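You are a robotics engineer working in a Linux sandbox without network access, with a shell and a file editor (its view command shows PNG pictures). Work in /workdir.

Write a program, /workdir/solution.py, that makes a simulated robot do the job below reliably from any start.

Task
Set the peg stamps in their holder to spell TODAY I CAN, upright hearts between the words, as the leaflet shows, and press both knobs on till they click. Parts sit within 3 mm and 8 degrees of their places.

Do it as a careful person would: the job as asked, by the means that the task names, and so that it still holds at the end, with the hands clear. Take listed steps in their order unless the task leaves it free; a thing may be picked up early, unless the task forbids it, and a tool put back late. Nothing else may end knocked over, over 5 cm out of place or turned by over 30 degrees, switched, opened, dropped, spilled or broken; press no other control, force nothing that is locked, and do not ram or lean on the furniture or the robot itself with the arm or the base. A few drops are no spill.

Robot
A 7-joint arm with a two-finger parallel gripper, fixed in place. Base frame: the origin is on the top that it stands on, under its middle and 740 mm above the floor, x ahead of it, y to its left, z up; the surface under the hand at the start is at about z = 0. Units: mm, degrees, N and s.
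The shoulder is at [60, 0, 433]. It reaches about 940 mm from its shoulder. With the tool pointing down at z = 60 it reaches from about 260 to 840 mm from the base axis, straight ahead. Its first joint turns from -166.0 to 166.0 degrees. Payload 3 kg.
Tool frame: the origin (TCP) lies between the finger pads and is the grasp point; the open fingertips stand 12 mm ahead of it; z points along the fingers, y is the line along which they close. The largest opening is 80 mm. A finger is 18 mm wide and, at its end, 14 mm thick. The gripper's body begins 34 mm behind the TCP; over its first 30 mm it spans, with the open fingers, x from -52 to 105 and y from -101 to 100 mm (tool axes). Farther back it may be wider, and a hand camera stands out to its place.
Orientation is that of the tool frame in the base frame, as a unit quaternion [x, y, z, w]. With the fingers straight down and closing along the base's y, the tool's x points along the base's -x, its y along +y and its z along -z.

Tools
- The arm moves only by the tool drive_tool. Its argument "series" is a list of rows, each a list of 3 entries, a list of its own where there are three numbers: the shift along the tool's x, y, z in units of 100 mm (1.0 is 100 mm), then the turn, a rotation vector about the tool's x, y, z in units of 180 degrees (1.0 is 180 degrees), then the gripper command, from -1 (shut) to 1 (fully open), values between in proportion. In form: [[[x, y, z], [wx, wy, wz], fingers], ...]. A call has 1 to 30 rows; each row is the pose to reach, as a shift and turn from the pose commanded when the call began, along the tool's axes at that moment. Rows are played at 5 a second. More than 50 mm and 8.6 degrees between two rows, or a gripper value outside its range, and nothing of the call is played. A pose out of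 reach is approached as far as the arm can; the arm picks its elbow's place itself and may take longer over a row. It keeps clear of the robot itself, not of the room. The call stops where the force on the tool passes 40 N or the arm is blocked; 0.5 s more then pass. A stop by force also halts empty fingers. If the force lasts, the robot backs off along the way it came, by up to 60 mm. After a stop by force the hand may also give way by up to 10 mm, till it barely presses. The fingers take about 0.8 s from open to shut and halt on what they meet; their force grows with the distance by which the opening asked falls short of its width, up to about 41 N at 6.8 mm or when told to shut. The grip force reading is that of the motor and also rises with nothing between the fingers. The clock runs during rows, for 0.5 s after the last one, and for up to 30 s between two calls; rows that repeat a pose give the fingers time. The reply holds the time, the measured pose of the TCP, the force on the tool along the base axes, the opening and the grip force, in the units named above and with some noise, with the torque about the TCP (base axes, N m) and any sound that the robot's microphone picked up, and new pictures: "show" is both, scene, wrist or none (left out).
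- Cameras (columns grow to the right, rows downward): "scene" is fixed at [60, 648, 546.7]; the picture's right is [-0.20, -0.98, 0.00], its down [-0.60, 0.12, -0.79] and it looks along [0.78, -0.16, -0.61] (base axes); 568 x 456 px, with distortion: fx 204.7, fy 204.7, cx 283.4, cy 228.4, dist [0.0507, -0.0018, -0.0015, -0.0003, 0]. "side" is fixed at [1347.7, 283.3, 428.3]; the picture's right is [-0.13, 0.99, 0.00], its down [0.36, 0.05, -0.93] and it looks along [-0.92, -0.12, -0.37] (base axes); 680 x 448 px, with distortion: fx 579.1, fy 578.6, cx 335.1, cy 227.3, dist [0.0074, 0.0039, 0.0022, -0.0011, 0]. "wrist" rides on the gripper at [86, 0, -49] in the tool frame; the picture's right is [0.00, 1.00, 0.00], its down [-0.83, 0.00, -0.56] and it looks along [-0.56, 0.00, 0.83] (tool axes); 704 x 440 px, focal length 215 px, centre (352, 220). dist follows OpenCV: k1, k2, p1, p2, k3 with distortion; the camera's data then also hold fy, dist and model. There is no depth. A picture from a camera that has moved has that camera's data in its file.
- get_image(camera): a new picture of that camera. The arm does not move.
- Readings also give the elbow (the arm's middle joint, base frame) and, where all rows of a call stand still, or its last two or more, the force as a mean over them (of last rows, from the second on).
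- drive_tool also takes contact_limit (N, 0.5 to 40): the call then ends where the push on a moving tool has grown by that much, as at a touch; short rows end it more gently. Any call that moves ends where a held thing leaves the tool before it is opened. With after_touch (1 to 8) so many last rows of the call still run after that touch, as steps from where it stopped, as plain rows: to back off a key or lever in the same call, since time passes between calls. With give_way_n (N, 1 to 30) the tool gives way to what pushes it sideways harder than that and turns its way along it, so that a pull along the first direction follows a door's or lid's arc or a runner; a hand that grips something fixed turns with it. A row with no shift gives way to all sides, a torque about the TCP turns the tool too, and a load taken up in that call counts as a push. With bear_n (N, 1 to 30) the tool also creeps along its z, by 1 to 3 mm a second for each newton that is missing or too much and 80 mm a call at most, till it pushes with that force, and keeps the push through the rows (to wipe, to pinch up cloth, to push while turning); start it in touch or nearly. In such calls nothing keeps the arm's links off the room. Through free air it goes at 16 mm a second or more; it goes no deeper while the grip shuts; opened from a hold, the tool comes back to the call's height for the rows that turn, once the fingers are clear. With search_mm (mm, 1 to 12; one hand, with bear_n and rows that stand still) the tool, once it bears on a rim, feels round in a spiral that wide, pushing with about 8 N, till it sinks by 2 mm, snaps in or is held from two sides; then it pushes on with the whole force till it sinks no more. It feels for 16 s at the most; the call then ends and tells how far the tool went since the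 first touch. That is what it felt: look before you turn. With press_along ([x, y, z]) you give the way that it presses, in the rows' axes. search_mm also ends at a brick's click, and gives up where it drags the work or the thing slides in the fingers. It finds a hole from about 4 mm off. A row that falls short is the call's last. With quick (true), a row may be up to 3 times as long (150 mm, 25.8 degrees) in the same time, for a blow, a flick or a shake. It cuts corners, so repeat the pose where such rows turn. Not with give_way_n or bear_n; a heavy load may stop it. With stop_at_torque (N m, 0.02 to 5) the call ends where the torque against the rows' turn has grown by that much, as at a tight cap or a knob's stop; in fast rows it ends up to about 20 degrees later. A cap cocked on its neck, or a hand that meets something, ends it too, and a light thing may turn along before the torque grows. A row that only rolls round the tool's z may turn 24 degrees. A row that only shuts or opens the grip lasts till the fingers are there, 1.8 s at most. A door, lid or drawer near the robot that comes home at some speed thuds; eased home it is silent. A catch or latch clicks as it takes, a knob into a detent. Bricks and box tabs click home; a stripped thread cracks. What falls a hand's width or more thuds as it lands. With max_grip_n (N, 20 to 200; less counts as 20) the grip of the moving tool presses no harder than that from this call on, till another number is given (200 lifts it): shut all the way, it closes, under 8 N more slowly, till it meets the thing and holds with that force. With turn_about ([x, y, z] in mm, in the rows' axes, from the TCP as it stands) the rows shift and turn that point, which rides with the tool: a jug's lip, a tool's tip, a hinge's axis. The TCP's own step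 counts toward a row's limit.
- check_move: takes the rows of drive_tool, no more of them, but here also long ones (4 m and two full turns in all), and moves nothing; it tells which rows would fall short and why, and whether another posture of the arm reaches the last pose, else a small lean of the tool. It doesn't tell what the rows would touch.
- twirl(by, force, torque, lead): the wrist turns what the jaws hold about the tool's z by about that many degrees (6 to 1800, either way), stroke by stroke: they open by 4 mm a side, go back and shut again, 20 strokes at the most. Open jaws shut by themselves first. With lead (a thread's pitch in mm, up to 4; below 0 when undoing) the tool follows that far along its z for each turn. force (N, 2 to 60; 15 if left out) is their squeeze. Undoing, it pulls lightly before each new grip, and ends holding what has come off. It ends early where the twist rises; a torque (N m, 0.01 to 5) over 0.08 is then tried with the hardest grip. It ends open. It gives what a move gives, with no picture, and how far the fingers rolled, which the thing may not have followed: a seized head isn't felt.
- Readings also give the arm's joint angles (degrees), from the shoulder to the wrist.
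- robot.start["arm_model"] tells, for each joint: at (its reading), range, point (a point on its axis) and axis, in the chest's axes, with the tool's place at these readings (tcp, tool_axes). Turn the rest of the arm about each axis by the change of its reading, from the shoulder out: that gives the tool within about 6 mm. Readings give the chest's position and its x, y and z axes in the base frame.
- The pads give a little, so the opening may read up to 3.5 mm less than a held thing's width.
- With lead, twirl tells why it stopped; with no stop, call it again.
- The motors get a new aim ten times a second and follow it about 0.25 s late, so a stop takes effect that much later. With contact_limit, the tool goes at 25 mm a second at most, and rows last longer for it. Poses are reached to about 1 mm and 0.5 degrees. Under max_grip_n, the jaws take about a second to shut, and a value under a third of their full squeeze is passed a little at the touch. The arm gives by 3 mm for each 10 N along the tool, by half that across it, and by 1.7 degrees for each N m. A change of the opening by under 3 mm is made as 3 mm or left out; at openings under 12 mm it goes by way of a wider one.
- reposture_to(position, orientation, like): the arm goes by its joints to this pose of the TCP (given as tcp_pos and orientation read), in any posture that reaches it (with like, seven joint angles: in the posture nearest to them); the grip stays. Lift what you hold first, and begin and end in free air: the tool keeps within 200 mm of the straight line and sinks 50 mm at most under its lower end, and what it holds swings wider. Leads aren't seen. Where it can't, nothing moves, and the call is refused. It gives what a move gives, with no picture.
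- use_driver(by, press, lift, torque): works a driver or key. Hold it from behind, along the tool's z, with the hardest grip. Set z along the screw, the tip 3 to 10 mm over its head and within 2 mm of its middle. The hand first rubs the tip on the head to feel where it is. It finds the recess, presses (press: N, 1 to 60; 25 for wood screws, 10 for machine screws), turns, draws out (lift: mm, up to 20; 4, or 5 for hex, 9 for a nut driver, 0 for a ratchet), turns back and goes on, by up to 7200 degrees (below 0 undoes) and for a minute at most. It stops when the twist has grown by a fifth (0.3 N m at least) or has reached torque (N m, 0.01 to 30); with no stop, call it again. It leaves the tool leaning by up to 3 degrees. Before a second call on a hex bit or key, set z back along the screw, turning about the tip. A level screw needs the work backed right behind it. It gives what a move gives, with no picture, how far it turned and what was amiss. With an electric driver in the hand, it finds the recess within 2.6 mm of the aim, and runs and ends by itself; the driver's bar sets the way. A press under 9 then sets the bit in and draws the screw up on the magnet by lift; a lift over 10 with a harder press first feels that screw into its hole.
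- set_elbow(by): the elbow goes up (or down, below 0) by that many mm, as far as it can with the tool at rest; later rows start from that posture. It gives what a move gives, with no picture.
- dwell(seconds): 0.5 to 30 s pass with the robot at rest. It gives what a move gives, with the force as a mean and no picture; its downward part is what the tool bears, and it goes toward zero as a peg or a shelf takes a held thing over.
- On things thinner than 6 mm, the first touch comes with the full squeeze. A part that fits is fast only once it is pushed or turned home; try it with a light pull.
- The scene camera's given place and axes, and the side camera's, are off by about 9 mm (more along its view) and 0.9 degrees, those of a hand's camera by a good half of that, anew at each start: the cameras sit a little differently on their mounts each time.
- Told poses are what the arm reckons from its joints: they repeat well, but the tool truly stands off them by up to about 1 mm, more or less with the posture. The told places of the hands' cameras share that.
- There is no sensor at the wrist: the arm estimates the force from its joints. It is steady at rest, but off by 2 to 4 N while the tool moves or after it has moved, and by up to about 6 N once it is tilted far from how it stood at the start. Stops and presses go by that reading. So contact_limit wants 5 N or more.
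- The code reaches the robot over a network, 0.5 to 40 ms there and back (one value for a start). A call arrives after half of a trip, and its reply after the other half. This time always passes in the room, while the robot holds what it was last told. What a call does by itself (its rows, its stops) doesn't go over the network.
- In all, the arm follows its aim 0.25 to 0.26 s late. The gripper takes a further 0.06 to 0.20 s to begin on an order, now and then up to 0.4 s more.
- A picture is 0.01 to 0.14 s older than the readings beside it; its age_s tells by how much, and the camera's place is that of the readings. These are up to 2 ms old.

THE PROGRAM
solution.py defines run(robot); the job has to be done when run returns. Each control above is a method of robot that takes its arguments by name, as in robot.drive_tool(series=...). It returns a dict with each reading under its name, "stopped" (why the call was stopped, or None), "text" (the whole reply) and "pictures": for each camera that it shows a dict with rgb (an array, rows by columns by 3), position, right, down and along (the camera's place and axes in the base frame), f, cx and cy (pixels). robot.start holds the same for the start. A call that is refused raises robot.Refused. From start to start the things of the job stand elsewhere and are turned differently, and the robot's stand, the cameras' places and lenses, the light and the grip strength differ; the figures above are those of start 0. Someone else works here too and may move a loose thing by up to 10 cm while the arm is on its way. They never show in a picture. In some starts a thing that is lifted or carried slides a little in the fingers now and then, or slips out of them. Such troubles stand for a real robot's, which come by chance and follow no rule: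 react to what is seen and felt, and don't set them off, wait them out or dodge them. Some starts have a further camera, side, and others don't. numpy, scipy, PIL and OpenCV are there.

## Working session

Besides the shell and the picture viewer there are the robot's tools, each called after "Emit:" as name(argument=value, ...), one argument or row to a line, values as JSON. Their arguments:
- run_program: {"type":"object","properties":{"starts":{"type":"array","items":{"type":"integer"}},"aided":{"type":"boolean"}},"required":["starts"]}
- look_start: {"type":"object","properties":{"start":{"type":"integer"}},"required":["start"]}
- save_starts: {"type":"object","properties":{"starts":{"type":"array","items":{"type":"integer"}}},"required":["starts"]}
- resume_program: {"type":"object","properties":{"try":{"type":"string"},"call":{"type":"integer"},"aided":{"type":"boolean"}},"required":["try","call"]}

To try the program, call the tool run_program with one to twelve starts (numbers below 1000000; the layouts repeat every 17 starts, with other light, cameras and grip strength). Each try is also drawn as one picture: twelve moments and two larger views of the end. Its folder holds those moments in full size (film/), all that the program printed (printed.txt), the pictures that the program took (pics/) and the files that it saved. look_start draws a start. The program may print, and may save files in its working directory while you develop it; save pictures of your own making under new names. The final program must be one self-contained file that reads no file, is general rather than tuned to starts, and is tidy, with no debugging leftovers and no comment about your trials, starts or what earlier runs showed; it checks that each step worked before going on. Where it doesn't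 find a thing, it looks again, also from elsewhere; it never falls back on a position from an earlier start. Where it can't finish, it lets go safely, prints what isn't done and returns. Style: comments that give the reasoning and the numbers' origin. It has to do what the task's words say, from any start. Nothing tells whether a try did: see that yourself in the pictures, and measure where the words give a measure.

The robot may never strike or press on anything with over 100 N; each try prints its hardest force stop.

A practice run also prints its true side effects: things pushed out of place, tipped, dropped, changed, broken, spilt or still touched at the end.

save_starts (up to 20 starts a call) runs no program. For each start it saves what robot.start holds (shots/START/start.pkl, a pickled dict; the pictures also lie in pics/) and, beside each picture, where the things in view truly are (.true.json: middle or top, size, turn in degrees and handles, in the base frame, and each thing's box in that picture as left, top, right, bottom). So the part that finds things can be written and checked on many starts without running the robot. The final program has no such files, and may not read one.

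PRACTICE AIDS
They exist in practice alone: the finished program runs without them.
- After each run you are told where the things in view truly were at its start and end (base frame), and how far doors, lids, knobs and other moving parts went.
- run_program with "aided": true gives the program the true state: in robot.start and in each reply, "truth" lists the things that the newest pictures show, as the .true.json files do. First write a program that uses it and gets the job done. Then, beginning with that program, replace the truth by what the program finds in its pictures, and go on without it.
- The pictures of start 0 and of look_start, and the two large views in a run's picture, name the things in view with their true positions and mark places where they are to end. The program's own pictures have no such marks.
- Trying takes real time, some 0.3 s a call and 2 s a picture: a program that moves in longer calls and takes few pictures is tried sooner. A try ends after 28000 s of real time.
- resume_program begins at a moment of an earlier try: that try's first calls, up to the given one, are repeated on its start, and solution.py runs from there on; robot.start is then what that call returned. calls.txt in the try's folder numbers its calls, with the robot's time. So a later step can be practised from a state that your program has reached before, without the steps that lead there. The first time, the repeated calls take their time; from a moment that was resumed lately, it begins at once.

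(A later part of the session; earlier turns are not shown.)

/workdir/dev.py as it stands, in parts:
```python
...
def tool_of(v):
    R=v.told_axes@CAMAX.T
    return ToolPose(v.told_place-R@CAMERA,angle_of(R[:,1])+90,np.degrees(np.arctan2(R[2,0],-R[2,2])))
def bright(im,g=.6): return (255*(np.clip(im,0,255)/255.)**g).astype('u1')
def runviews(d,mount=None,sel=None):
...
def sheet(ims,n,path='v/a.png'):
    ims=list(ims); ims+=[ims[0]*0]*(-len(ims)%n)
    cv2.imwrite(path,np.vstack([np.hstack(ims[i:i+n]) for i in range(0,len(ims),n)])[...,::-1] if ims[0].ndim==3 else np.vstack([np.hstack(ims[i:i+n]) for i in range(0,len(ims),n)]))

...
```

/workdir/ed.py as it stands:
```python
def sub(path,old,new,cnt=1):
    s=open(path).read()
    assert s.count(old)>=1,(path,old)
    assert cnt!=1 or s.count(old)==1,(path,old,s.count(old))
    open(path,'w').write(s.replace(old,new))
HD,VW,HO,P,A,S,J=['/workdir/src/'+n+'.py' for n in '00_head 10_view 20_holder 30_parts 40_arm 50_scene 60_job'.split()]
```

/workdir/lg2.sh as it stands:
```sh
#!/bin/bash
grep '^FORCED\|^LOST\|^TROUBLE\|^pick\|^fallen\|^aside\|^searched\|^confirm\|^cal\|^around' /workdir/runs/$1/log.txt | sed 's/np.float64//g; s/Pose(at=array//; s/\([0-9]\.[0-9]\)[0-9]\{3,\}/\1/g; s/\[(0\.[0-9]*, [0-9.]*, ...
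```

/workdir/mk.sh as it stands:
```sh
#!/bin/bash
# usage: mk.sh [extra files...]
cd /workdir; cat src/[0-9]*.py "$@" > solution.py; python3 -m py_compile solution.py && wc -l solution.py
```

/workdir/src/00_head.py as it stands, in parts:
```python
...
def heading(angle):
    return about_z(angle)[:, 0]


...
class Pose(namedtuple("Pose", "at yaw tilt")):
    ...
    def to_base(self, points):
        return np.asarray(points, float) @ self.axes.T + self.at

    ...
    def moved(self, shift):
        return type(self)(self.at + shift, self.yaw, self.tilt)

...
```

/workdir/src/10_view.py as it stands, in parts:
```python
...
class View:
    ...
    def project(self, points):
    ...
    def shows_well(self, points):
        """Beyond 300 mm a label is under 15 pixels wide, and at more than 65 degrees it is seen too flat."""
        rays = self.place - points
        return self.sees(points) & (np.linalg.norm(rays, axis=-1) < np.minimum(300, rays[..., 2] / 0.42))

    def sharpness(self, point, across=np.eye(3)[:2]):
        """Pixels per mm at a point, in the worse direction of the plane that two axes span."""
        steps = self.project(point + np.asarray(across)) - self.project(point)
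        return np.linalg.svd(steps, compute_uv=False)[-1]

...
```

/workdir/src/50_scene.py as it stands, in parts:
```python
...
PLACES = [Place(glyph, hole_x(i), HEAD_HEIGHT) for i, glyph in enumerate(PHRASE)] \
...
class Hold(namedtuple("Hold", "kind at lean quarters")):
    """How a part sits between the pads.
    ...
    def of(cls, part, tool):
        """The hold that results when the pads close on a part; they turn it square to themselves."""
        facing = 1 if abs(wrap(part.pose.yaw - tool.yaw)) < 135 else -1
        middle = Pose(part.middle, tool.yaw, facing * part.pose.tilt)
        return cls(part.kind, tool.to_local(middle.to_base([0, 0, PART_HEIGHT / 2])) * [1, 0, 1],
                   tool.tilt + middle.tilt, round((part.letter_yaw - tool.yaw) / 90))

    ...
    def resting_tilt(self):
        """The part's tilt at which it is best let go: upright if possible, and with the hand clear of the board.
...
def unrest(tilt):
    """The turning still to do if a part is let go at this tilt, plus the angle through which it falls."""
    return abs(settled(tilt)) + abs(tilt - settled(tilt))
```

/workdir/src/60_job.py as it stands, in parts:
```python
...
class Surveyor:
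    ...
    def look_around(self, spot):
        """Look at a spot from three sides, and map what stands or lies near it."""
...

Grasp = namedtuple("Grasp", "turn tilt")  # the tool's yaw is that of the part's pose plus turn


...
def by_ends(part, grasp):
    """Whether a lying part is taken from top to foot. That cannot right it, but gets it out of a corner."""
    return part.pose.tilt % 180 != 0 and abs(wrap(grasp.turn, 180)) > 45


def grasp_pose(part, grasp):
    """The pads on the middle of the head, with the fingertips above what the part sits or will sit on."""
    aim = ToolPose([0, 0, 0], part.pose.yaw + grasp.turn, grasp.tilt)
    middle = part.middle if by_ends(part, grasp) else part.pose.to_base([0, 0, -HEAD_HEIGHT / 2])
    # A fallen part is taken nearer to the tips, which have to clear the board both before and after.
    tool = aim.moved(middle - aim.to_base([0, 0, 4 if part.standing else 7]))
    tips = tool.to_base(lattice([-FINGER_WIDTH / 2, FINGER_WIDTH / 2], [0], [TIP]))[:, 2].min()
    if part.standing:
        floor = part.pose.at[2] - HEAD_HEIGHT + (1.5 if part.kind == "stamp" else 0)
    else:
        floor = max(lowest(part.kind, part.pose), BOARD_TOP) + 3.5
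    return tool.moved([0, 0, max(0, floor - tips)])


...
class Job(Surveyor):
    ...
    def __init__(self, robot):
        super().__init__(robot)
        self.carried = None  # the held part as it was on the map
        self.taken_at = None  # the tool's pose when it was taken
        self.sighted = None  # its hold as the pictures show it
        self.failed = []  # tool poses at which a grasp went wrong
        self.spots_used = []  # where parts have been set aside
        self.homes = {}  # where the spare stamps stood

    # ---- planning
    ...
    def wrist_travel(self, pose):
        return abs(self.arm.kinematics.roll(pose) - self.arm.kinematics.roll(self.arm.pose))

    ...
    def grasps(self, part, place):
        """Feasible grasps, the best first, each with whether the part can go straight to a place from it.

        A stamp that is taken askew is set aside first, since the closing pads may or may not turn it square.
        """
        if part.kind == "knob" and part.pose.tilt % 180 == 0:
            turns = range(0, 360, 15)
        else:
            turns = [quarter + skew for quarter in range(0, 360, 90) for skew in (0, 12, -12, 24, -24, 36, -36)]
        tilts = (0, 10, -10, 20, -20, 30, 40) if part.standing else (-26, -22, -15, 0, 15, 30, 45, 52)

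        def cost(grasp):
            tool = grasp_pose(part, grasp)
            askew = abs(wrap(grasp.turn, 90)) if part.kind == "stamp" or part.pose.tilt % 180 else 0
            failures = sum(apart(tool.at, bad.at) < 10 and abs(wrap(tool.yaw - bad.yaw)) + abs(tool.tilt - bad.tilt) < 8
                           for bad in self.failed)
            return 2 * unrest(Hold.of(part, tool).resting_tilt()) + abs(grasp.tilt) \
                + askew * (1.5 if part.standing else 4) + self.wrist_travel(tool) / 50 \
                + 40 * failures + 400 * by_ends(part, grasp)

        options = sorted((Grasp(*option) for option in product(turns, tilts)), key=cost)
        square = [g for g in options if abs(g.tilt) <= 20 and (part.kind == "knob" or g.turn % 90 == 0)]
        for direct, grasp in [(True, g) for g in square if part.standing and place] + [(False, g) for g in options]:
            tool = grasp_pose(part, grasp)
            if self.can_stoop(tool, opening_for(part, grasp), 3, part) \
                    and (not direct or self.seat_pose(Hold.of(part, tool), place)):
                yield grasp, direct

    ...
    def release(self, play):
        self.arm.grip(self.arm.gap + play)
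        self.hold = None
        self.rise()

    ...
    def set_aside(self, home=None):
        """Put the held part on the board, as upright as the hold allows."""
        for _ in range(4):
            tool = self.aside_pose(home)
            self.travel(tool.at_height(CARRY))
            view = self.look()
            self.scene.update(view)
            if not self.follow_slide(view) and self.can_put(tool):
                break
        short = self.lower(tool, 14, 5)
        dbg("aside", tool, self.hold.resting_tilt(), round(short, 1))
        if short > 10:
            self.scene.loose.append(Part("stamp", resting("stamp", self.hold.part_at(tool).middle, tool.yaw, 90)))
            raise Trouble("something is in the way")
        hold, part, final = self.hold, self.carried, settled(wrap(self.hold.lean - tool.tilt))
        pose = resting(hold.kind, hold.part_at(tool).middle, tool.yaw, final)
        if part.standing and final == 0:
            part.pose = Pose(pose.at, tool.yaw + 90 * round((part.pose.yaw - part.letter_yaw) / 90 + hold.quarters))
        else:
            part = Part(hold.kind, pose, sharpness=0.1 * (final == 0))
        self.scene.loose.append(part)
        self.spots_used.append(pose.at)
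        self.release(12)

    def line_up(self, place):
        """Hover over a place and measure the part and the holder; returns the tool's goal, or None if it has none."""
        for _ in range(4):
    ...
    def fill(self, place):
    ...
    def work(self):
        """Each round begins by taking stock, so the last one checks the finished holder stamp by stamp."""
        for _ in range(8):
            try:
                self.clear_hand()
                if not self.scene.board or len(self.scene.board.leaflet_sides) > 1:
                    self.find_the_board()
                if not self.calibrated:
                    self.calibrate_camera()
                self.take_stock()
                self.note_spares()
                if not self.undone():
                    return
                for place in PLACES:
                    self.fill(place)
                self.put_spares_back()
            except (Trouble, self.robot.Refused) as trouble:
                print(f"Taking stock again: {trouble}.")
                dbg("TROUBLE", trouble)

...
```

Emit:
run_program(
  starts=[14,3,15],
  aided=true,
)

```text
start 14: the program ran to its end; ended at 1081 s after 661 calls; force stops 0; side effects: none; picture: runs/015_start14/film.png
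truly, at the start (base frame, mm): stamp holder middle [483.0, -265.0, 19.0], turned 135.0 degrees; letter t stamp middle [344.0, -50.0, 22.0], turned 135.0 degrees; letter o stamp middle [650.0, -451.0, 22.0], turned 139.0 degrees; letter d stamp middle [691.0, -295.0, 22.0], turned -135.0 degrees; letter a stamp middle [343.0, 49.0, 22.0], turned 129.0 degrees; letter y stamp middle [738.0, -365.0, 22.0], turned 51.0 degrees; heart stamp middle [744.0, -467.0, 22.0], turned 178.0 degrees; letter i stamp middle [300.0, -13.0, 22.0], turned 41.0 degrees; heart stamp middle [436.0, -46.0, 22.0], turned 141.0 degrees; letter c stamp middle [699.0, -402.0, 22.0], turned 45.0 degrees; letter a stamp middle [699.0, -501.0, 22.0], turned 138.0 degrees; letter n stamp middle [294.0, -99.0, 22.0], turned 131.0 degrees; holder knob middle [592.0, -220.0, 22.0], turned 80.0 degrees; holder knob middle [528.0, -134.0, 22.0], turned 135.0 degrees; stamping board middle [507.0, -240.0, 3.0], turned 135.0 degrees; letter e stamp middle [393.0, 0.0, 22.0], turned 142.0 degrees
truly, at the end (base frame, mm): stamp holder middle [483.0, -265.0, 19.0], turned 135.0 degrees; letter t stamp middle [571.0, -353.0, 23.0], turned 135.0 degrees; letter o stamp middle [554.0, -336.0, 23.0], turned -44.0 degrees; letter d stamp middle [375.0, -370.0, 13.0], turned -173.0 degrees; letter a stamp middle [343.0, 49.0, 22.0], turned 129.0 degrees; letter y stamp middle [738.0, -365.0, 22.0], turned 51.0 degrees; heart stamp middle [744.0, -467.0, 22.0], turned 178.0 degrees; letter i stamp middle [300.0, -13.0, 22.0], turned 41.0 degrees; heart stamp middle [436.0, -46.0, 22.0], turned 141.0 degrees; letter c stamp middle [699.0, -402.0, 22.0], turned 45.0 degrees; letter a stamp middle [699.0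, -501.0, 22.0], turned 138.0 degrees; letter n stamp middle [294.0, -99.0, 22.0], turned 131.0 degrees; holder knob middle [592.0, -220.0, 22.0], turned 80.0 degrees; holder knob middle [528.0, -134.0, 22.0], turned 135.0 degrees; letter b stamp middle [798.0, -401.0, 22.0], turned 135.0 degrees; stamping board middle [507.0, -240.0, 3.0], turned 135.0 degrees
Looking again: forced.
Looking again: forced.
Looking again: the fingers did not close on the head.
Looking again: forced.
Taking stock again: no D is on the map.
Taking stock again: no D is on the map.
Taking stock again: no D is on the map.
Taking stock again: no D is on the map.
Taking stock again: no D is on the map.
Taking stock again: no D is on the map.
Taking stock again: no D is on the map.
Taking stock again: no D is on the map.
Not done: the D is not in its place; the A is not in its place; the Y is not in its place; the heart is not in its place; the I is not in its place; the heart is not in its place; the C is not in its place; the A is not in its place; the N is not in its place; the knob is not in its place; the knob is not in its place.

start 3: the program ran to its end; ended at 771 s after 490 calls; force stops 0; side effects: none; picture: runs/015_start3/film.png
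truly, at the start (base frame, mm): stamp holder middle [426.0, 334.0, 19.0], turned 46.0 degrees; letter t stamp middle [624.0, 475.0, 22.0], turned -173.0 degrees; letter o stamp middle [241.0, 166.0, 22.0], turned 50.0 degrees; letter d stamp middle [384.0, 112.0, 22.0], turned -121.0 degrees; letter a stamp middle [739.0, 477.0, 22.0], turned 40.0 degrees; letter y stamp middle [342.0, 68.0, 22.0], turned 46.0 degrees; heart stamp middle [243.0, 67.0, 22.0], turned -134.0 degrees; letter i stamp middle [689.0, 525.0, 22.0], turned 51.0 degrees; heart stamp middle [634.0, 369.0, 22.0], turned 46.0 degrees; letter c stamp middle [267.0, 116.0, 22.0], turned -22.0 degrees; letter a stamp middle [186.0, 104.0, 22.0], turned -127.0 degrees; letter n stamp middle [590.0, 524.0, 22.0], turned 42.0 degrees; holder knob middle [474.0, 204.0, 22.0], turned 46.0 degrees; holder knob middle [567.0, 304.0, 22.0], turned -176.0 degrees; letter b stamp middle [293.0, 18.0, 22.0], turned 46.0 degrees; stamping board middle [451.0, 310.0, 3.0], turned 46.0 degrees
truly, at the end (base frame, mm): stamp holder middle [426.0, 334.0, 19.0], turned 46.0 degrees; letter t stamp middle [339.0, 245.0, 23.0], turned 45.0 degrees; letter o stamp middle [435.0, 289.0, 18.0], turned -126.0 degrees; letter d stamp middle [384.0, 112.0, 22.0], turned -121.0 degrees; letter a stamp middle [739.0, 477.0, 22.0], turned 40.0 degrees; letter y stamp middle [342.0, 68.0, 22.0], turned 46.0 degrees; heart stamp middle [243.0, 67.0, 22.0], turned -134.0 degrees; letter i stamp middle [689.0, 525.0, 22.0], turned 51.0 degrees; heart stamp middle [634.0, 369.0, 22.0], turned 46.0 degrees; letter c stamp middle [267.0, 116.0, 22.0], turned -22.0 degrees; letter a stamp middle [186.0, 104.0, 22.0], turned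 -127.0 degrees; letter n stamp middle [590.0, 524.0, 22.0], turned 42.0 degrees; holder knob middle [474.0, 204.0, 22.0], turned 46.0 degrees; holder knob middle [567.0, 304.0, 22.0], turned -176.0 degrees; stamping board middle [451.0, 310.0, 3.0], turned 46.0 degrees; letter b stamp middle [293.0, 18.0, 22.0], turned 46.0 degrees
Looking again: forced.
Looking again: forced.
Taking stock again: there is no way to take hold of the stamp.
Taking stock again: there is no way to take hold of the stamp.
Taking stock again: there is no way to take hold of the stamp.
Taking stock again: there is no way to take hold of the stamp.
Taking stock again: there is no way to take hold of the stamp.
Taking stock again: there is no way to take hold of the stamp.
Taking stock again: there is no way to take hold of the stamp.
Taking stock again: there is no way to take hold of the stamp.
Not done: the O is not in its place; the D is not in its place; the A is not in its place; the Y is not in its place; the heart is not in its place; the I is not in its place; the heart is not in its place; the C is not in its place; the A is not in its place; the N is not in its place; the knob is not in its place; the knob is not in its place.

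start 15: the program ran to its end; ended at 1449 s after 1061 calls; force stops 0; side effects: none; picture: runs/015_start15/film.png
truly, at the start (base frame, mm): stamp holder middle [404.0, -260.0, 19.0], turned 0.0 degrees; letter t stamp middle [654.0, -314.0, 22.0], turned 0.0 degrees; letter o stamp middle [134.0, -244.0, 22.0], turned -141.0 degrees; letter d stamp middle [234.0, -385.0, 22.0], turned 90.0 degrees; letter a stamp middle [741.0, -365.0, 22.0], turned 126.0 degrees; letter y stamp middle [152.0, -368.0, 22.0], turned 116.0 degrees; heart stamp middle [84.0, -315.0, 22.0], turned -180.0 degrees; letter i stamp middle [724.0, -314.0, 22.0], turned 5.0 degrees; heart stamp middle [574.0, -385.0, 22.0], turned 0.0 degrees; letter c stamp middle [144.0, -297.0, 22.0], turned 24.0 degrees; letter a stamp middle [84.0, -245.0, 22.0], turned 3.0 degrees; letter n stamp middle [654.0, -244.0, 22.0], turned -4.0 degrees; holder knob middle [331.0, -369.0, 22.0], turned -18.0 degrees; holder knob middle [464.0, -385.0, 22.0], turned 0.0 degrees; letter b stamp middle [84.0, -385.0, 22.0], turned 0.0 degrees
truly, at the end (base frame, mm): stamp holder middle [403.0, -262.0, 19.0], turned 1.0 degrees; letter t stamp middle [278.0, -263.0, 23.0], turned 0.0 degrees; letter o stamp middle [304.0, -262.0, 23.0], turned 1.0 degrees; letter d stamp middle [328.0, -262.0, 23.0], turned 1.0 degrees; letter a stamp middle [503.0, -260.0, 23.0], turned 1.0 degrees; letter y stamp middle [378.0, -261.0, 23.0], turned 0.0 degrees; heart stamp middle [453.0, -261.0, 23.0], turned 1.0 degrees; letter i stamp middle [428.0, -261.0, 23.0], turned -179.0 degrees; heart stamp middle [403.0, -262.0, 23.0], turned 0.0 degrees; letter c stamp middle [478.0, -260.0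, 23.0], turned 1.0 degrees; letter a stamp middle [353.0, -262.0, 23.0], turned 1.0 degrees; letter n stamp middle [528.0, -260.0, 23.0], turned 0.0 degrees; holder knob middle [565.0, -260.0, 38.0], turned -7.0 degrees; holder knob middle [241.0, -263.0, 38.0], turned 61.0 degrees; letter b stamp middle [84.0, -385.0, 22.0], turned 0.0 degrees; stamping board middle [404.0, -295.0, 3.0], turned 0.0 degrees
Looking again: forced.
Looking again: the stamp is not seen in its place.
Looking again: forced.
Looking again: the stamp is not where it was.
Looking again: forced.
Looking again: the stamp is not seen in its place.
Looking again: forced.
Looking again: forced.
Looking again: the part has slipped out of the fingers.
Looking again: the stamp is not seen in its place.
Looking again: forced.
Looking again: the stamp is not seen in its place.
Looking again: forced.
Looking again: the knob is not where it was.
Looking again: the knob is not where it was.
Looking again: forced.
Done: the holder reads TODAY I CAN and both knobs have clicked.
```

```bash
cd /workdir; ./lg2.sh 015_start14 250 | head -40; echo; ./lg2.sh 015_start3 250 | head -24; grep 'pic\|^FORCED\|^TROUBLE' runs/015_start14/log.txt | cut -c1-14| tr '\n' ';' | cut -c1-1200; echo; grep 'pic\|^FORCED\|^TROUBLE' runs/015_start3/log.txt | cut -c1-14| tr '\n' ';' | cut -c1-700
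```

```text
cal [ 0.82 -0.99 -0.75  0.21  0.44 -0.64] ([ 482.35, -264.22,   22.  ]), yaw=135.3, tilt=0.0) [1.   0.97 0.98 1.   0.97 1.  ]
pick T ([343.53, -49.78,  37.  ]), yaw=45.3, tilt=0.0) Grasp(turn=270, tilt=0) True
FORCED 0 letter t stamp [518.0, -187.0, 18.0] [ 29. -44.  12.] -2.0 90
LOST forced
fallen? stamp [ 519.63 -185.36   17.5 ] [..] [0.86, 0.85, 0.44, 0.85, 0.42, 0.46, 0.47, 0.43] ([ 533.11, -187.18,   17.45]), yaw=-1.9, tilt=89.3)
around [('knob', [592.0, -219.0, 22.0], 0, 0), ('knob', [528.0, -133.0, 22.0], 2, 0), ('stamp', [518.0, -187.0, 17.0], -2, 89)] 16
pick stamp ([ 533.11, -187.18,   17.45]), yaw=-1.9, tilt=89.3) Grasp(turn=180, tilt=0) False
confirm ([ 533.17, -187.39,   17.45]), yaw=-0.9, tilt=89.3) 0.79
aside Tool([ 528.33, -197.36,   24.29]), yaw=171.9, tilt=1.0) -90.3 -0.3
pick stamp ([ 536.42, -198.51,   17.5 ]), yaw=171.9, tilt=-90.0) Grasp(turn=0, tilt=0) False
confirm ([ 535.77, -198.05,   17.5 ]), yaw=172.7, tilt=-90.0) 0.83
aside Tool([ 599.61, -154.52,   24.53]), yaw=178.8, tilt=0.0) -90.2 -0.0
pick stamp ([ 607.55, -154.68,   17.5 ]), yaw=178.8, tilt=-90.0) Grasp(turn=180, tilt=-26) False
confirm ([ 608.16, -154.99,   17.5 ]), yaw=177.6, tilt=-90.0) 0.91
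aside Tool([ 664.13, -220.66,   33.54]), yaw=249.4, tilt=56.0) 8.0 -0.3
pick stamp ([ 662.31, -225.52,   37.  ]), yaw=249.4, tilt=0.0) Grasp(turn=0, tilt=0) True
pick T ([ 663.59, -222.4 ,   37.  ]), yaw=249.1, tilt=0.0) Grasp(turn=0, tilt=0) True
pick O ([ 649.36, -451.14,   37.  ]), yaw=49.3, tilt=0.0) Grasp(turn=90, tilt=0) True
FORCED 1 letter o stamp [552.0, -279.0, 18.0] [-61.  -4.  12.] 156.0 90
LOST forced
fallen? stamp [ 554.54 -283.     17.5 ] [..] [0.85, 0.55, 0.83, 0.75, 0.83, 0.76, 0.5, 0.46] ([ 564.65, -287.33,   16.86]), yaw=327.6, tilt=91.8)
around [('knob', [592.0, -219.0, 22.0], -1, 0), ('stamp', [552.0, -279.0, 17.0], 328, 92)] 16
pick stamp ([ 564.65, -287.33,   16.86]), yaw=327.6, tilt=91.8) Grasp(turn=78, tilt=0) False
confirm ([ 564.6 , -287.09,   16.86]), yaw=327.3, tilt=91.8) 0.89
aside Tool([ 604.86, -282.29,   23.92]), yaw=47.6, tilt=2.0) 89.5 0.3
pick stamp ([ 615.81, -270.27,   17.5 ]), yaw=47.6, tilt=90.0) Grasp(turn=24, tilt=-22) False
confirm ([ 616.41, -275.03,   17.5 ]), yaw=46.1, tilt=90.0) 0.47
LOST the fingers did not close on the head
fallen? stamp [ 609.95 -285.56   17.5 ] [..] [0.83, 0.83, 0.81, 0.54, 0.48, 0.41, 0.47, 0.43] ([ 620.72, -293.13,   17.58]), yaw=320.7, tilt=89.7)
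around [('D', [691.0, -295.0, 22.0], 226, 0), ('knob', [592.0, -220.0, 22.0], -6, 0), ('stamp', [609.0, -283.0, 18.0], 321, 90)] 16
pick stamp ([ 620.72, -293.13,   17.58]), yaw=320.7, tilt=89.7) Grasp(turn=0, tilt=-26) False
confirm ([ 621.11, -292.82,   17.58]), yaw=319.6, tilt=89.7) 0.91
aside Tool([ 663.59, -222.1 ,   33.78]), yaw=249.4, tilt=55.9) 11.8 0.0
pick stamp ([ 662.31, -225.52,   37.  ]), yaw=249.4, tilt=0.0) Grasp(turn=0, tilt=0) True
pick O ([ 662.85, -224.78,   37.  ]), yaw=250.0, tilt=0.0) Grasp(turn=0, tilt=0) True
pick D ([ 691.39, -294.98,   37.  ]), yaw=45.2, tilt=0.0) Grasp(turn=180, tilt=0) True
FORCED 2 letter d stamp [375.0, -370.0, 13.0] [ -1. 186.   7.] -173.0 73
LOST forced
fallen? stamp [ 346.38 -344.99   17.5 ] [..] [0.34, 0.28, 0.23, 0.38, 0.16, 0.17, 0.27, 0.19] ([ 311.24, -366.51,   10.1 ]), yaw=144.9, tilt=87.6)
fallen? stamp [ 366.59 -356.61   17.5 ] [..] [0.23, 0.29, 0.28, 0.19, 0.27, 0.12, 0.16, 0.2] ([ 376.68, -370.25,    1.91]), yaw=16.2, tilt=179.5)

cal [-0.76 -1.65 -2.04  0.74  0.05  0.23] ([426.48, 334.24,  22.  ]), yaw=45.8, tilt=0.0) [1.   0.94 1.   1.   0.99 0.99]
around [('*', [635.0, 369.0, 22.0], 46, 0), ('I', [689.0, 525.0, 22.0], 51, 0), ('E', [690.0, 426.0, 22.0], 53, 0), ('N', [590.0, 524.0, 22.0], 41, 0), ('R', [638.0, 574.0, 22.0], 46, 0), ('T', [624.0, 475.0, 22.0], 187, 0)] 16
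pick T ([624.35, 474.77,  37.  ]), yaw=6.6, tilt=0.0) Grasp(turn=0, tilt=0) True
FORCED 0 letter t stamp [519.0, 321.0, 18.0] [ 54. -41.  12.] 18.0 90
LOST forced
fallen? stamp [523.55 324.09  17.5 ] [..] [0.86, 0.85, 0.86, 0.88, 0.49, 0.43, 0.37, 0.86] ([534.39, 324.46,  18.34]), yaw=11.6, tilt=89.4)
around [('knob', [567.0, 304.0, 22.0], -6, 0), ('stamp', [519.0, 321.0, 18.0], 12, 89)] 16
pick stamp ([534.39, 324.46,  18.34]), yaw=11.6, tilt=89.4) Grasp(turn=-12, tilt=-26) False
confirm ([535.95, 323.71,  18.34]), yaw=9.2, tilt=89.4) 0.87
aside Tool([542.37, 223.45,  33.69]), yaw=130.4, tilt=56.0) 7.5 1.5
pick stamp ([538.88, 227.55,  37.  ]), yaw=130.4, tilt=0.0) Grasp(turn=0, tilt=0) True
pick T ([539.74, 226.22,  37.  ]), yaw=130.6, tilt=0.0) Grasp(turn=0, tilt=0) True
pick O ([241.56, 165.27,  37.  ]), yaw=-40.4, tilt=0.0) Grasp(turn=90, tilt=-10) True
FORCED 1 letter o stamp [435.0, 289.0, 18.0] [-28.  -3.  12.] -126.0 90
LOST forced
fallen? stamp [436.08 291.61  17.5 ] [..] [0.74, 0.74, 0.37, 0.38, 0.25, 0.5, 0.37, 0.48] ([444.01, 301.6 ,  17.04]), yaw=53.6, tilt=90.2)
around [('knob', [474.0, 204.0, 22.0], -5, 0), ('stamp', [435.0, 289.0, 17.0], 54, 90)] 16
TROUBLE there is no way to take hold of the stamp
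fallen? stamp [437.57 286.92  17.5 ] [..] [0.62, 0.63, 0.47, 0.26, 0.41, 0.41, 0.32, 0.38] ([443.56, 301.4 ,  17.22]), yaw=54.2, tilt=90.7)
around [('knob', [474.0, 204.0, 22.0], -12, 0), ('stamp', [434.0, 289.0, 17.0], 54, 91)] 16
TROUBLE there is no way to take hold of the stamp
fallen? stamp [439.51 289.43  17.5 ] [..] [0.62, 0.65, 0.41, 0.35, 0.38, 0.3, 0.3, 0.48] ([443.79, 301.73,  17.01]), yaw=54.2, tilt=91.5)
around [('knob', [474.0, 204.0, 22.0], -10, 0), ('stamp', [435.0, 289.0, 17.0], 54, 92)] 16
TROUBLE there is no way to take hold of the stamp
  pic 0;  pic 1;  pic 2;  pic 3;  pic 4;  pic 5;  pic 6;  pic 7;  pic 8;  pic 9;  pic 10;  pic 11;  pic 12;pick T Pose(at;  pic 13;  pic 14;  pic 15;FORCED 0 lette;  pic 16;  pic 17;  pic 18;pick stamp Pos;  pic 19;  pic 20;  pic 21;pick stamp Pos;  pic 22;  pic 23;  pic 24;pick stamp Pos;  pic 25;  pic 26;  pic 27;pick stamp Pos;  pic 28;pick T Pose(at;  pic 29;  pic 30;  pic 31;  pic 32;pick O Pose(at;  pic 33;  pic 34;  pic 35;FORCED 1 lette;  pic 36;  pic 37;  pic 38;pick stamp Pos;  pic 39;  pic 40;  pic 41;pick stamp Pos;  pic 42;  pic 43;  pic 44;  pic 45;pick stamp Pos;  pic 46;  pic 47;  pic 48;  pic 49;pick stamp Pos;  pic 50;pick O Pose(at;  pic 51;  pic 52;  pic 53;  pic 54;pick D Pose(at;  pic 55;  pic 56;  pic 57;FORCED 2 lette;  pic 58;  pic 59;  pic 60;TROUBLE no D i;  pic 61;  pic 62;  pic 63;  pic 64;  pic 65;  pic 66;  pic 67;  pic 68;  pic 69;  pic 70;  pic 71;  pic 72;TROUBLE no D i;  pic 73;  pic 74;  pic 75;  pic 76;  pic 77;  pic 78;  pic 79;  pic 80;  pic 81;  pic 82;  pic 83;  pic 84;TROUBLE no D i;  pic 85;  pic 86;  pic 87;  pic 88;  pic 89;  pic 90;  pic 91;  pic 92;  pic 93;  pic 94;  pic 95;  pic 96;TROUBLE no D i;  pic 97;  pic 98;  pic 99;  pic 100;

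  pic 0;  pic 1;  pic 2;  pic 3;  pic 4;  pic 5;  pic 6;  pic 7;  pic 8;  pic 9;  pic 10;  pic 11;  pic 12;  pic 13;  pic 14;  pic 15;pick T Pose(at;  pic 16;  pic 17;  pic 18;FORCED 0 lette;  pic 19;  pic 20;  pic 21;pick stamp Pos;  pic 22;  pic 23;  pic 24;pick stamp Pos;  pic 25;pick T Pose(at;  pic 26;  pic 27;  pic 28;  pic 29;pick O Pose(at;  pic 30;  pic 31;  pic 32;FORCED 1 lette;  pic 33;  pic 34;  pic 35;TROUBLE there ;  pic 36;  pic 37;  pic 38;  pic 39;  pic 40;  pic 41;  pic 42;TROUBLE there ;  pic 43;  pic 44;  pic 45;  pic 46;  pic 47;  pic 48;  pic 49;TROUBLE there ;  pic 50;  pic 51;  pic 52;  pic 53;  pic 54;  pic 55;  pic 56;TROUBLE there ;  pic 57;  pic 58;  pic 59;  pic
```

```bash
cd /workdir; cat > t36.py <<'E'
from dev import *
V=runviews('015_start14',sel=range(57,73))
ims=[]
for i in (57,58,59,60,61,62):
    v=V[i]; im=bright(v.rgb,.7).copy(); u=v.project([375,-370,13]); cv2.circle(im,tuple(int(k) for k in u),40,(255,255,0),1); ims.append(im)
    print(i,tool_of(v),v.shows_well(np.array([375,-370,13.])),v.sharpness(np.array([375,-370,13.])))
sheet(ims,2)
E
python3 t36.py
```

```text
57 ToolPose(at=array([ 374.11, -375.3 ,   83.1 ]), yaw=181.89646269488287, tilt=29.83733237452556) True 1.318513798824088
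58 ToolPose(at=array([ 389.6 , -374.99,  100.79]), yaw=182.184555911713, tilt=-0.05998540713529413) True 1.231879873290737
59 ToolPose(at=array([ 380.15, -360.94,  100.23]), yaw=246.86630991036046, tilt=0.11151961633212204) True 1.1997851246212048
60 ToolPose(at=array([ 409.5 , -365.7 ,  100.31]), yaw=141.82154516775407, tilt=0.05611180997799788) True 1.3066308288847939
61 ToolPose(at=array([ 514.61, -230.36,  158.83]), yaw=224.4515813579918, tilt=-0.022911765319515387) False 2.1425477710418748
62 ToolPose(at=array([ 522.9 , -222.16,  127.98]), yaw=44.47573705784234, tilt=-0.11951159264830011) False 0.38686339559495575
```

View /workdir/v/a.png

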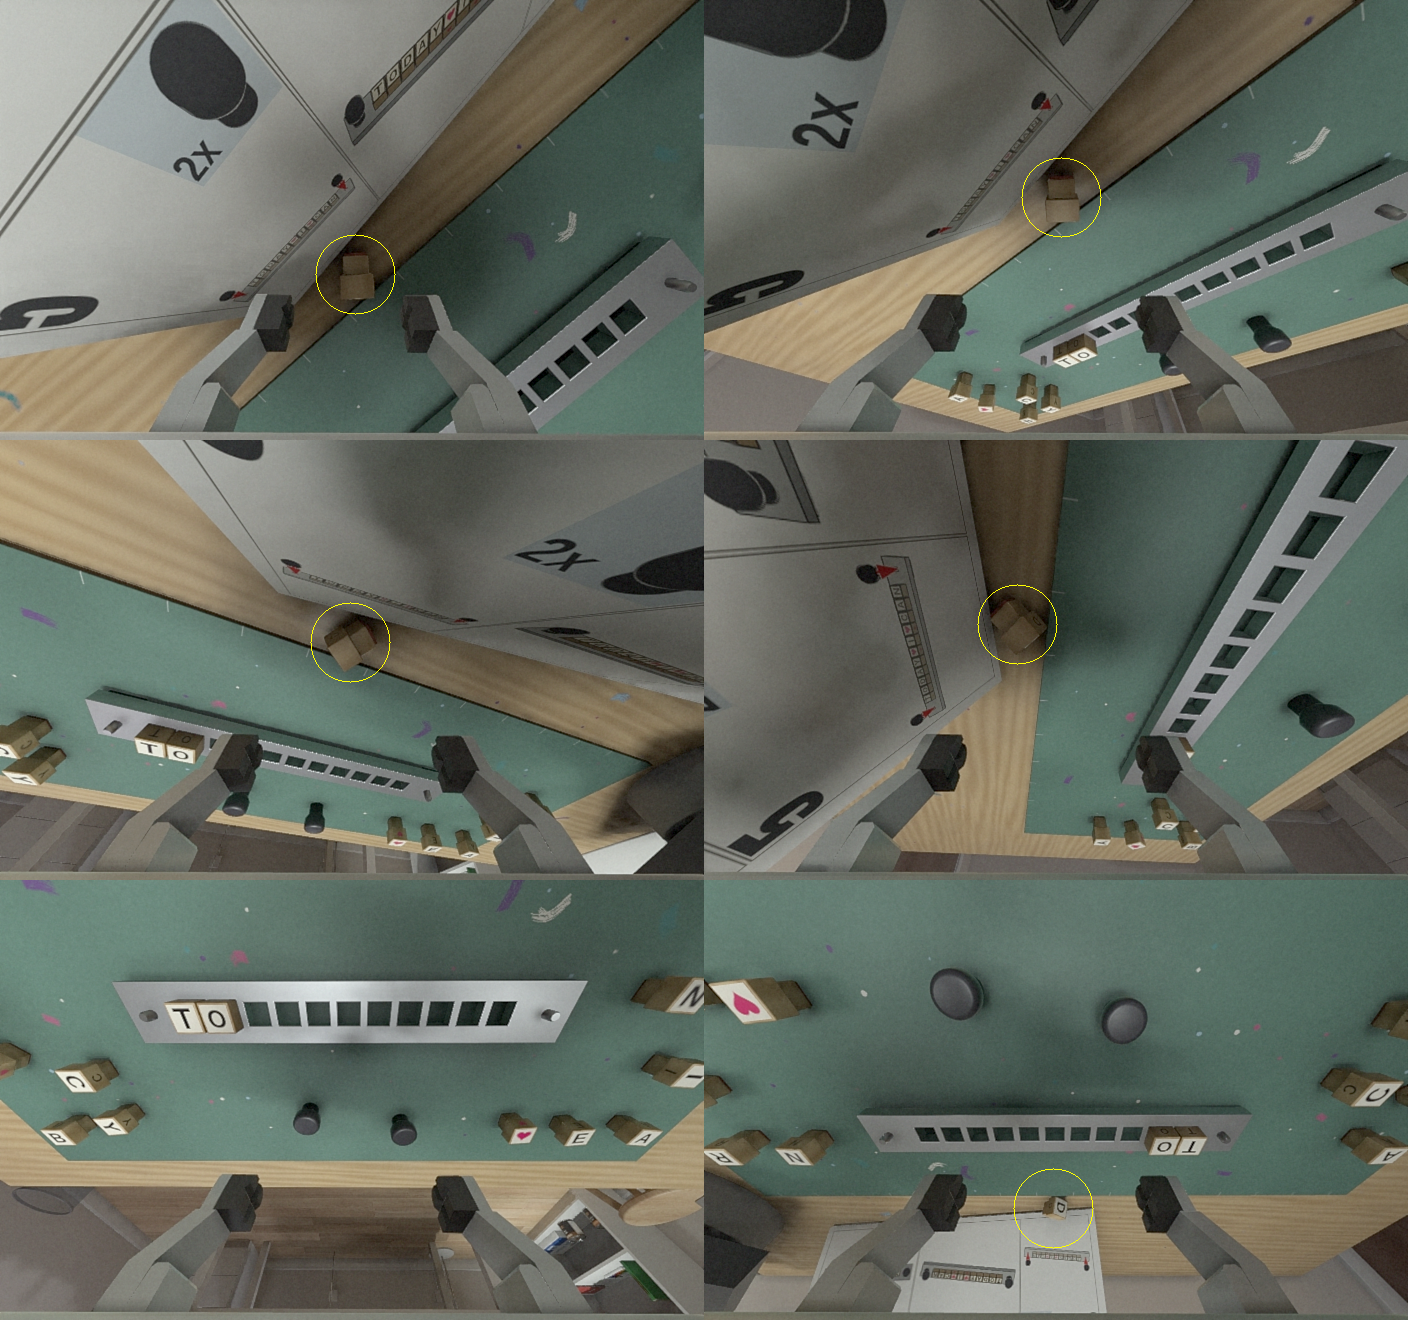

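```bash
cd /workdir; python3 - <<'E'
from ed import *
sub(J,'''Grasp = namedtuple("Grasp", "turn tilt")  # the tool's yaw is that of the part's pose plus turn
''','''# The tool's yaw is that of the part's pose plus turn; shift sets the pads off centre, away from a neighbour.
Grasp = namedtuple("Grasp", "turn tilt shift")
''')
sub(J,'''    tool = aim.moved(middle - aim.to_base([0, 0, 4 if part.standing else 7]))
''','''    tool = aim.moved(middle + grasp.shift * heading(aim.yaw) - aim.to_base([0, 0, 4 if part.standing else 7]))
''')
sub(J,'''            return 2 * unrest(Hold.of(part, tool).resting_tilt()) + abs(grasp.tilt) \\
''','''            return 2 * unrest(Hold.of(part, tool).resting_tilt()) + abs(grasp.tilt) + 10 * abs(grasp.shift) \\
''')
sub(J,'''        options = sorted((Grasp(*option) for option in product(turns, tilts)), key=cost)
        square = [g for g in options if abs(g.tilt) <= 20 and (part.kind == "knob" or g.turn % 90 == 0)]
''','''        options = sorted((Grasp(*option) for option in product(turns, tilts, (0, 6, -6))), key=cost)
        square = [g for g in options if abs(g.tilt) <= 20 and not g.shift and (part.kind == "knob" or g.turn % 90 == 0)]
''')
sub(J,'''        self.spots_used.append(pose.at)
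        self.release(12)
''','''        self.spots_used.append(pose.at)
        self.release(12)
        if final:  # there is no telling just how it has come to lie
            self.look_around(part.middle)
''')
sub(J,'''                for place in PLACES:
                    self.fill(place)
''','''                # A stamp that has given trouble waits for the others; the knobs come last in any case.
                for place in sorted(PLACES, key=lambda place: (place.name == "knob", self.begun.count(place))):
                    self.begun.append(place)
                    self.fill(place)
''')
sub(J,'''        self.homes = {}  # where the spare stamps stood
''','''        self.begun = []  # the places that have been worked on
        self.homes = {}  # where the spare stamps stood
''')
E
./lg2.sh 015_start15 220 | sed -n '/FORCED spare/,$p' | head -70
```

```text
FORCED spare R [('letter y stamp', [722.0, -235.0, 22.0], 6.0, 0), ('letter i stamp', [724.0, -314.0, 22.0], 5.0, 0), ('letter r stamp', [726.0, -269.0, 18.0], 6.0, 90)]
LOST forced
fallen? stamp [ 728.14 -272.     17.5 ] [..] [0.86, 0.85, 0.78, 0.83, 0.5, 0.43, 0.46, 0.32] ([ 727.83, -284.28,   17.92]), yaw=276.2, tilt=89.9)
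around [('N', [654.0, -244.0, 22.0], -4, 0), ('I', [724.0, -315.0, 22.0], 5, 0), ('Y', [722.0, -234.0, 22.0], 6, 0), ('stamp', [726.0, -269.0, 18.0], 276, 90)] 16
pick Y ([ 721.73, -234.42,   37.  ]), yaw=-83.5, tilt=0.0) Grasp(turn=180, tilt=0) False
aside Tool([ 680.75, -173.23,   34.81]), yaw=89.4, tilt=1.4e-14) 0.0 -0.0
pick Y ([ 680.75, -173.33,   37.  ]), yaw=-90.5, tilt=0.0) Grasp(turn=270, tilt=0) True
searched -0.3 [ 0.23  0.11 -0.3 ]
pick * ([ 574.14, -384.62,   37.  ]), yaw=-90.3, tilt=0.0) Grasp(turn=270, tilt=0) True
pick I ([ 724.02, -314.6 ,   37.  ]), yaw=-84.9, tilt=0.0) Grasp(turn=0, tilt=0) False
FORCED 6 letter i stamp [502.0, -349.0, 18.0] [ 99. -54.  12.] 168.0 90
LOST forced
fallen? stamp [ 499.72 -352.23   17.5 ] [..] [0.88, 0.9, 0.44, 0.87, 0.42, 0.39, 0.53, 0.52] ([ 498.21, -364.67,   18.12]), yaw=257.7, tilt=90.1)
around [('knob', [464.0, -385.0, 22.0], 7, 0), ('stamp', [501.0, -350.0, 18.0], 258, 90)] 16
pick stamp ([ 498.21, -364.67,   18.12]), yaw=257.7, tilt=90.1) Grasp(turn=0, tilt=-26) False
confirm ([ 497.45, -366.11,   18.12]), yaw=257.0, tilt=90.1) 0.93
aside Tool([ 546.86, -371.69,   33.66]), yaw=217.1, tilt=56.0) 7.9 2.3
pick stamp ([ 542.82, -374.76,   37.  ]), yaw=217.1, tilt=0.0) Grasp(turn=180, tilt=0) True
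pick I ([ 544.28, -374.1 ,   37.  ]), yaw=216.8, tilt=0.0) Grasp(turn=270, tilt=0) True
LOST the part has slipped out of the fingers
around [('I', [474.0, -306.0, 22.0], -21, 0)] 16
pick I ([ 473.57, -305.76,   37.  ]), yaw=-20.8, tilt=0.0) Grasp(turn=90, tilt=10) False
aside Tool([ 542.66, -415.95,   36.3 ]), yaw=64.3, tilt=9.9) 0.0 -0.2
pick I ([ 543.23, -414.76,   37.  ]), yaw=-25.6, tilt=0.0) Grasp(turn=180, tilt=0) True
LOST the stamp is not seen in its place
around [] 16
pick * ([  83.86, -315.2 ,   37.  ]), yaw=-90.2, tilt=0.0) Grasp(turn=90, tilt=0) True
searched -1.6 [ 1.79  0.32 -1.62]
pick C ([ 144.04, -297.36,   37.  ]), yaw=-65.9, tilt=0.0) Grasp(turn=270, tilt=0) True
FORCED 8 letter c stamp [350.0, -189.0, 18.0] [-51. 108.  12.] 37.0 90
LOST forced
fallen? stamp [ 352.04 -187.92   17.5 ] [..] [0.9, 0.91, 0.42, 0.9, 0.44, 0.38, 0.37, 0.44] ([ 361.81, -179.35,   17.8 ]), yaw=38.1, tilt=88.6)
around [('stamp', [350.0, -189.0, 17.0], 38, 89)] 16
pick stamp ([ 361.81, -179.35,   17.8 ]), yaw=38.1, tilt=88.6) Grasp(turn=180, tilt=52) False
confirm ([ 362.73, -178.98,   17.8 ]), yaw=37.6, tilt=88.6) 0.55
aside Tool([ 384.29, -178.36,   36.81]), yaw=-28.8, tilt=-26.0) -10.6 0.8
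pick stamp ([ 380.77, -176.42,   37.  ]), yaw=-28.8, tilt=-0.0) Grasp(turn=180, tilt=0) True
pick C ([ 384.25, -177.68,   37.  ]), yaw=-28.9, tilt=0.0) Grasp(turn=0, tilt=0) True
pick A ([ 740.94, -365.42,   37.  ]), yaw=-54.4, tilt=0.0) Grasp(turn=0, tilt=0) True
pick N ([ 654.  , -244.68,   37.  ]), yaw=-3.8, tilt=0.0) Grasp(turn=180, tilt=0) True
LOST the stamp is not seen in its place
around [] 16
pick knob ([ 330.94, -369.08,   37.  ]), yaw=-10.4, tilt=0.0) Grasp(turn=105, tilt=0) True
FORCED 11 holder knob [522.0, -362.0, 20.0] [119. -67.  14.] 116.0 76
LOST forced
fallen? knob [ 526.32 -364.54   17.5 ] [..] [0.92, 0.89, 0.92, 0.89, 0.89, 0.46, 0.88, 0.43] ([ 536.77, -358.55,   23.76]), yaw=13.1, tilt=74.4)
around [('knob', [464.0, -385.0, 22.0], 4, 0), ('knob', [522.0, -362.0, 20.0], 13, 74)] 16
pick knob ([ 464.17, -384.94,   37.  ]), yaw=4.2, tilt=0.0) Grasp(turn=120, tilt=0) True
pick knob ([ 536.77, -358.55,   23.76]), yaw=13.1, tilt=74.4) Grasp(turn=180, tilt=45) False
confirm ([ 535.18, -353.34,   23.76]), yaw=18.7, tilt=74.4) 0.96
pick knob ([ 535.18, -353.34,   23.76]), yaw=18.7, tilt=74.4) Grasp(turn=36, tilt=-15) False
confirm ([ 535.13, -353.81,   23.76]), yaw=17.9, tilt=74.4) 0.9
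aside Tool([ 499.8 , -358.68,   35.51]), yaw=51.2, tilt=36.0) -0.0 1.1
pick knob ([ 502.62, -355.17,   37.  ]), yaw=51.2, tilt=-0.0) Grasp(turn=0, tilt=0) True
LOST the knob is not where it was
fallen? knob [ 507.61 -317.73   17.5 ] [..] [0.89, 0.9, 0.87, 0.86, 0.46, 0.37, 0.77, 0.5] ([ 524.23, -319.53,   23.19]), yaw=9.9, tilt=74.9)
around [('knob', [509.0, -322.0, 19.0], 10, 75)] 16
pick knob ([ 524.23, -319.53,   23.19]), yaw=9.9, tilt=74.9) Grasp(turn=270, tilt=-22) False
confirm ([ 523.73, -318.91,   23.19]), yaw=12.3, tilt=74.9) 0.75
aside Tool([ 467.68, -378.16,   25.48]), yaw=152.0, tilt=53.0) 0.0 -1.4
pick knob ([ 462.82, -375.58,   37.  ]), yaw=152.0, tilt=0.0) Grasp(turn=0, tilt=0) True
LOST the knob is not where it was
fallen? knob [ 451.35 -381.44   17.5 ] [..] [0.86, 0.87, 0.88, 0.86, 0.87, 0.65, 0.43, 0.47] ([ 447.83, -387.35,   18.78]), yaw=244.4, tilt=96.5)
around [('knob', [454.0, -373.0, 21.0], 244, 97)] 16
pick knob ([ 447.83, -387.35,   18.78]), yaw=244.4, tilt=96.5) Grasp(turn=180, tilt=0) False
confirm ([ 447.9 , -387.55,   18.78]), yaw=244.8, tilt=96.5) 0.94
aside Tool([ 426.79, -403.21,   27.37]), yaw=117.5, tilt=-8.0) -89.9 0.5
pick knob ([ 430.19, -409.74,   20.4 ]), yaw=117.5, tilt=-90.0) Grasp(turn=180, tilt=-26) False
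confirm ([ 433.36, -412.82,   20.4 ]), yaw=117.9, tilt=-90.0) 0.74
aside Tool([ 408.72, -379.98,   34.87]), yaw=147.3, tilt=46.9) -0.1 1.5
```

```bash
cd /workdir; ./lg2.sh 015_start15 220 | sed -n '/FORCED spare/,$p' | tail -n +71; python3 - <<'E'
from ed import *
sub(J,'''            return 2 * unrest(Hold.of(part, tool).resting_tilt()) + abs(grasp.tilt) + 10 * abs(grasp.shift) \\
                + askew * (1.5 if part.standing else 4) + self.wrist_travel(tool) / 50 \\
                + 40 * failures + 400 * by_ends(part, grasp)
''','''            to_do = 300 if by_ends(part, grasp) else unrest(Hold.of(part, tool).resting_tilt())
            return 2 * to_do + abs(grasp.tilt) + 10 * abs(grasp.shift) + askew * (1.5 if part.standing else 8) \\
                + self.wrist_travel(tool) / 50 + 40 * failures
''')
E
```

```text
pick knob ([ 402.83, -376.2 ,   37.  ]), yaw=147.3, tilt=-0.0) Grasp(turn=0, tilt=0) True
pick knob ([ 412.27, -382.43,   37.  ]), yaw=-4.5, tilt=0.0) Grasp(turn=150, tilt=0) True
FORCED 12 holder knob [388.0, -390.0, 19.0] [-15. -94.  13.] 94.0 74
LOST forced
fallen? knob [ 382.61 -393.45   17.5 ] [..] [0.85, 0.86, 0.84, 0.85, 0.8, 0.78, 0.48, 0.41] ([ 376.42, -399.28,   24.02]), yaw=218.2, tilt=71.4)
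around [('knob', [388.0, -390.0, 19.0], 218, 71)] 16
pick knob ([ 376.42, -399.28,   24.02]), yaw=218.2, tilt=71.4) Grasp(turn=0, tilt=-15) False
confirm ([ 375.36, -399.07,   24.02]), yaw=213.0, tilt=71.4) 1.0
aside Tool([ 366.52, -379.31,   36.02]), yaw=143.8, tilt=45.9) -0.1 3.0
pick knob ([ 362.83, -376.61,   37.  ]), yaw=143.8, tilt=-0.0) Grasp(turn=0, tilt=0) True
searched 2.2 [0.99 0.03 2.2 ]
pick stamp ([ 727.83, -284.28,   17.92]), yaw=276.2, tilt=89.9) Grasp(turn=0, tilt=-26) False
confirm ([ 727.59, -285.47,   17.92]), yaw=275.8, tilt=89.9) 0.94
aside Tool([ 662.26, -248.58,   34.15]), yaw=262.1, tilt=56.0) 8.1 1.8
pick stamp ([ 661.58, -253.53,   37.  ]), yaw=262.1, tilt=0.0) Grasp(turn=0, tilt=0) False
pick R ([ 661.61, -252.28,   37.  ]), yaw=261.9, tilt=0.0) Grasp(turn=0, tilt=0) False
aside Tool([ 724.42, -245.09,   34.12]), yaw=-90.1, tilt=-8.0e-15) 0.1 -0.0
```

```bash
cd /workdir; sed -i 's/^SCEN=.*/SCEN={0:(40,-35,40,14),1:(-40,-5,40,16),2:(-20,72,40,14),3:(-70,0,30,14),5:(60,35,30,10),7:(-30,35,30,22),9:(20,-2,40,12),11:(-150,0,40,14),12:(150,35,30,14)}/' drop.py; ./mk.sh dbg.py drop.py
```

```text
1872 solution.py
```

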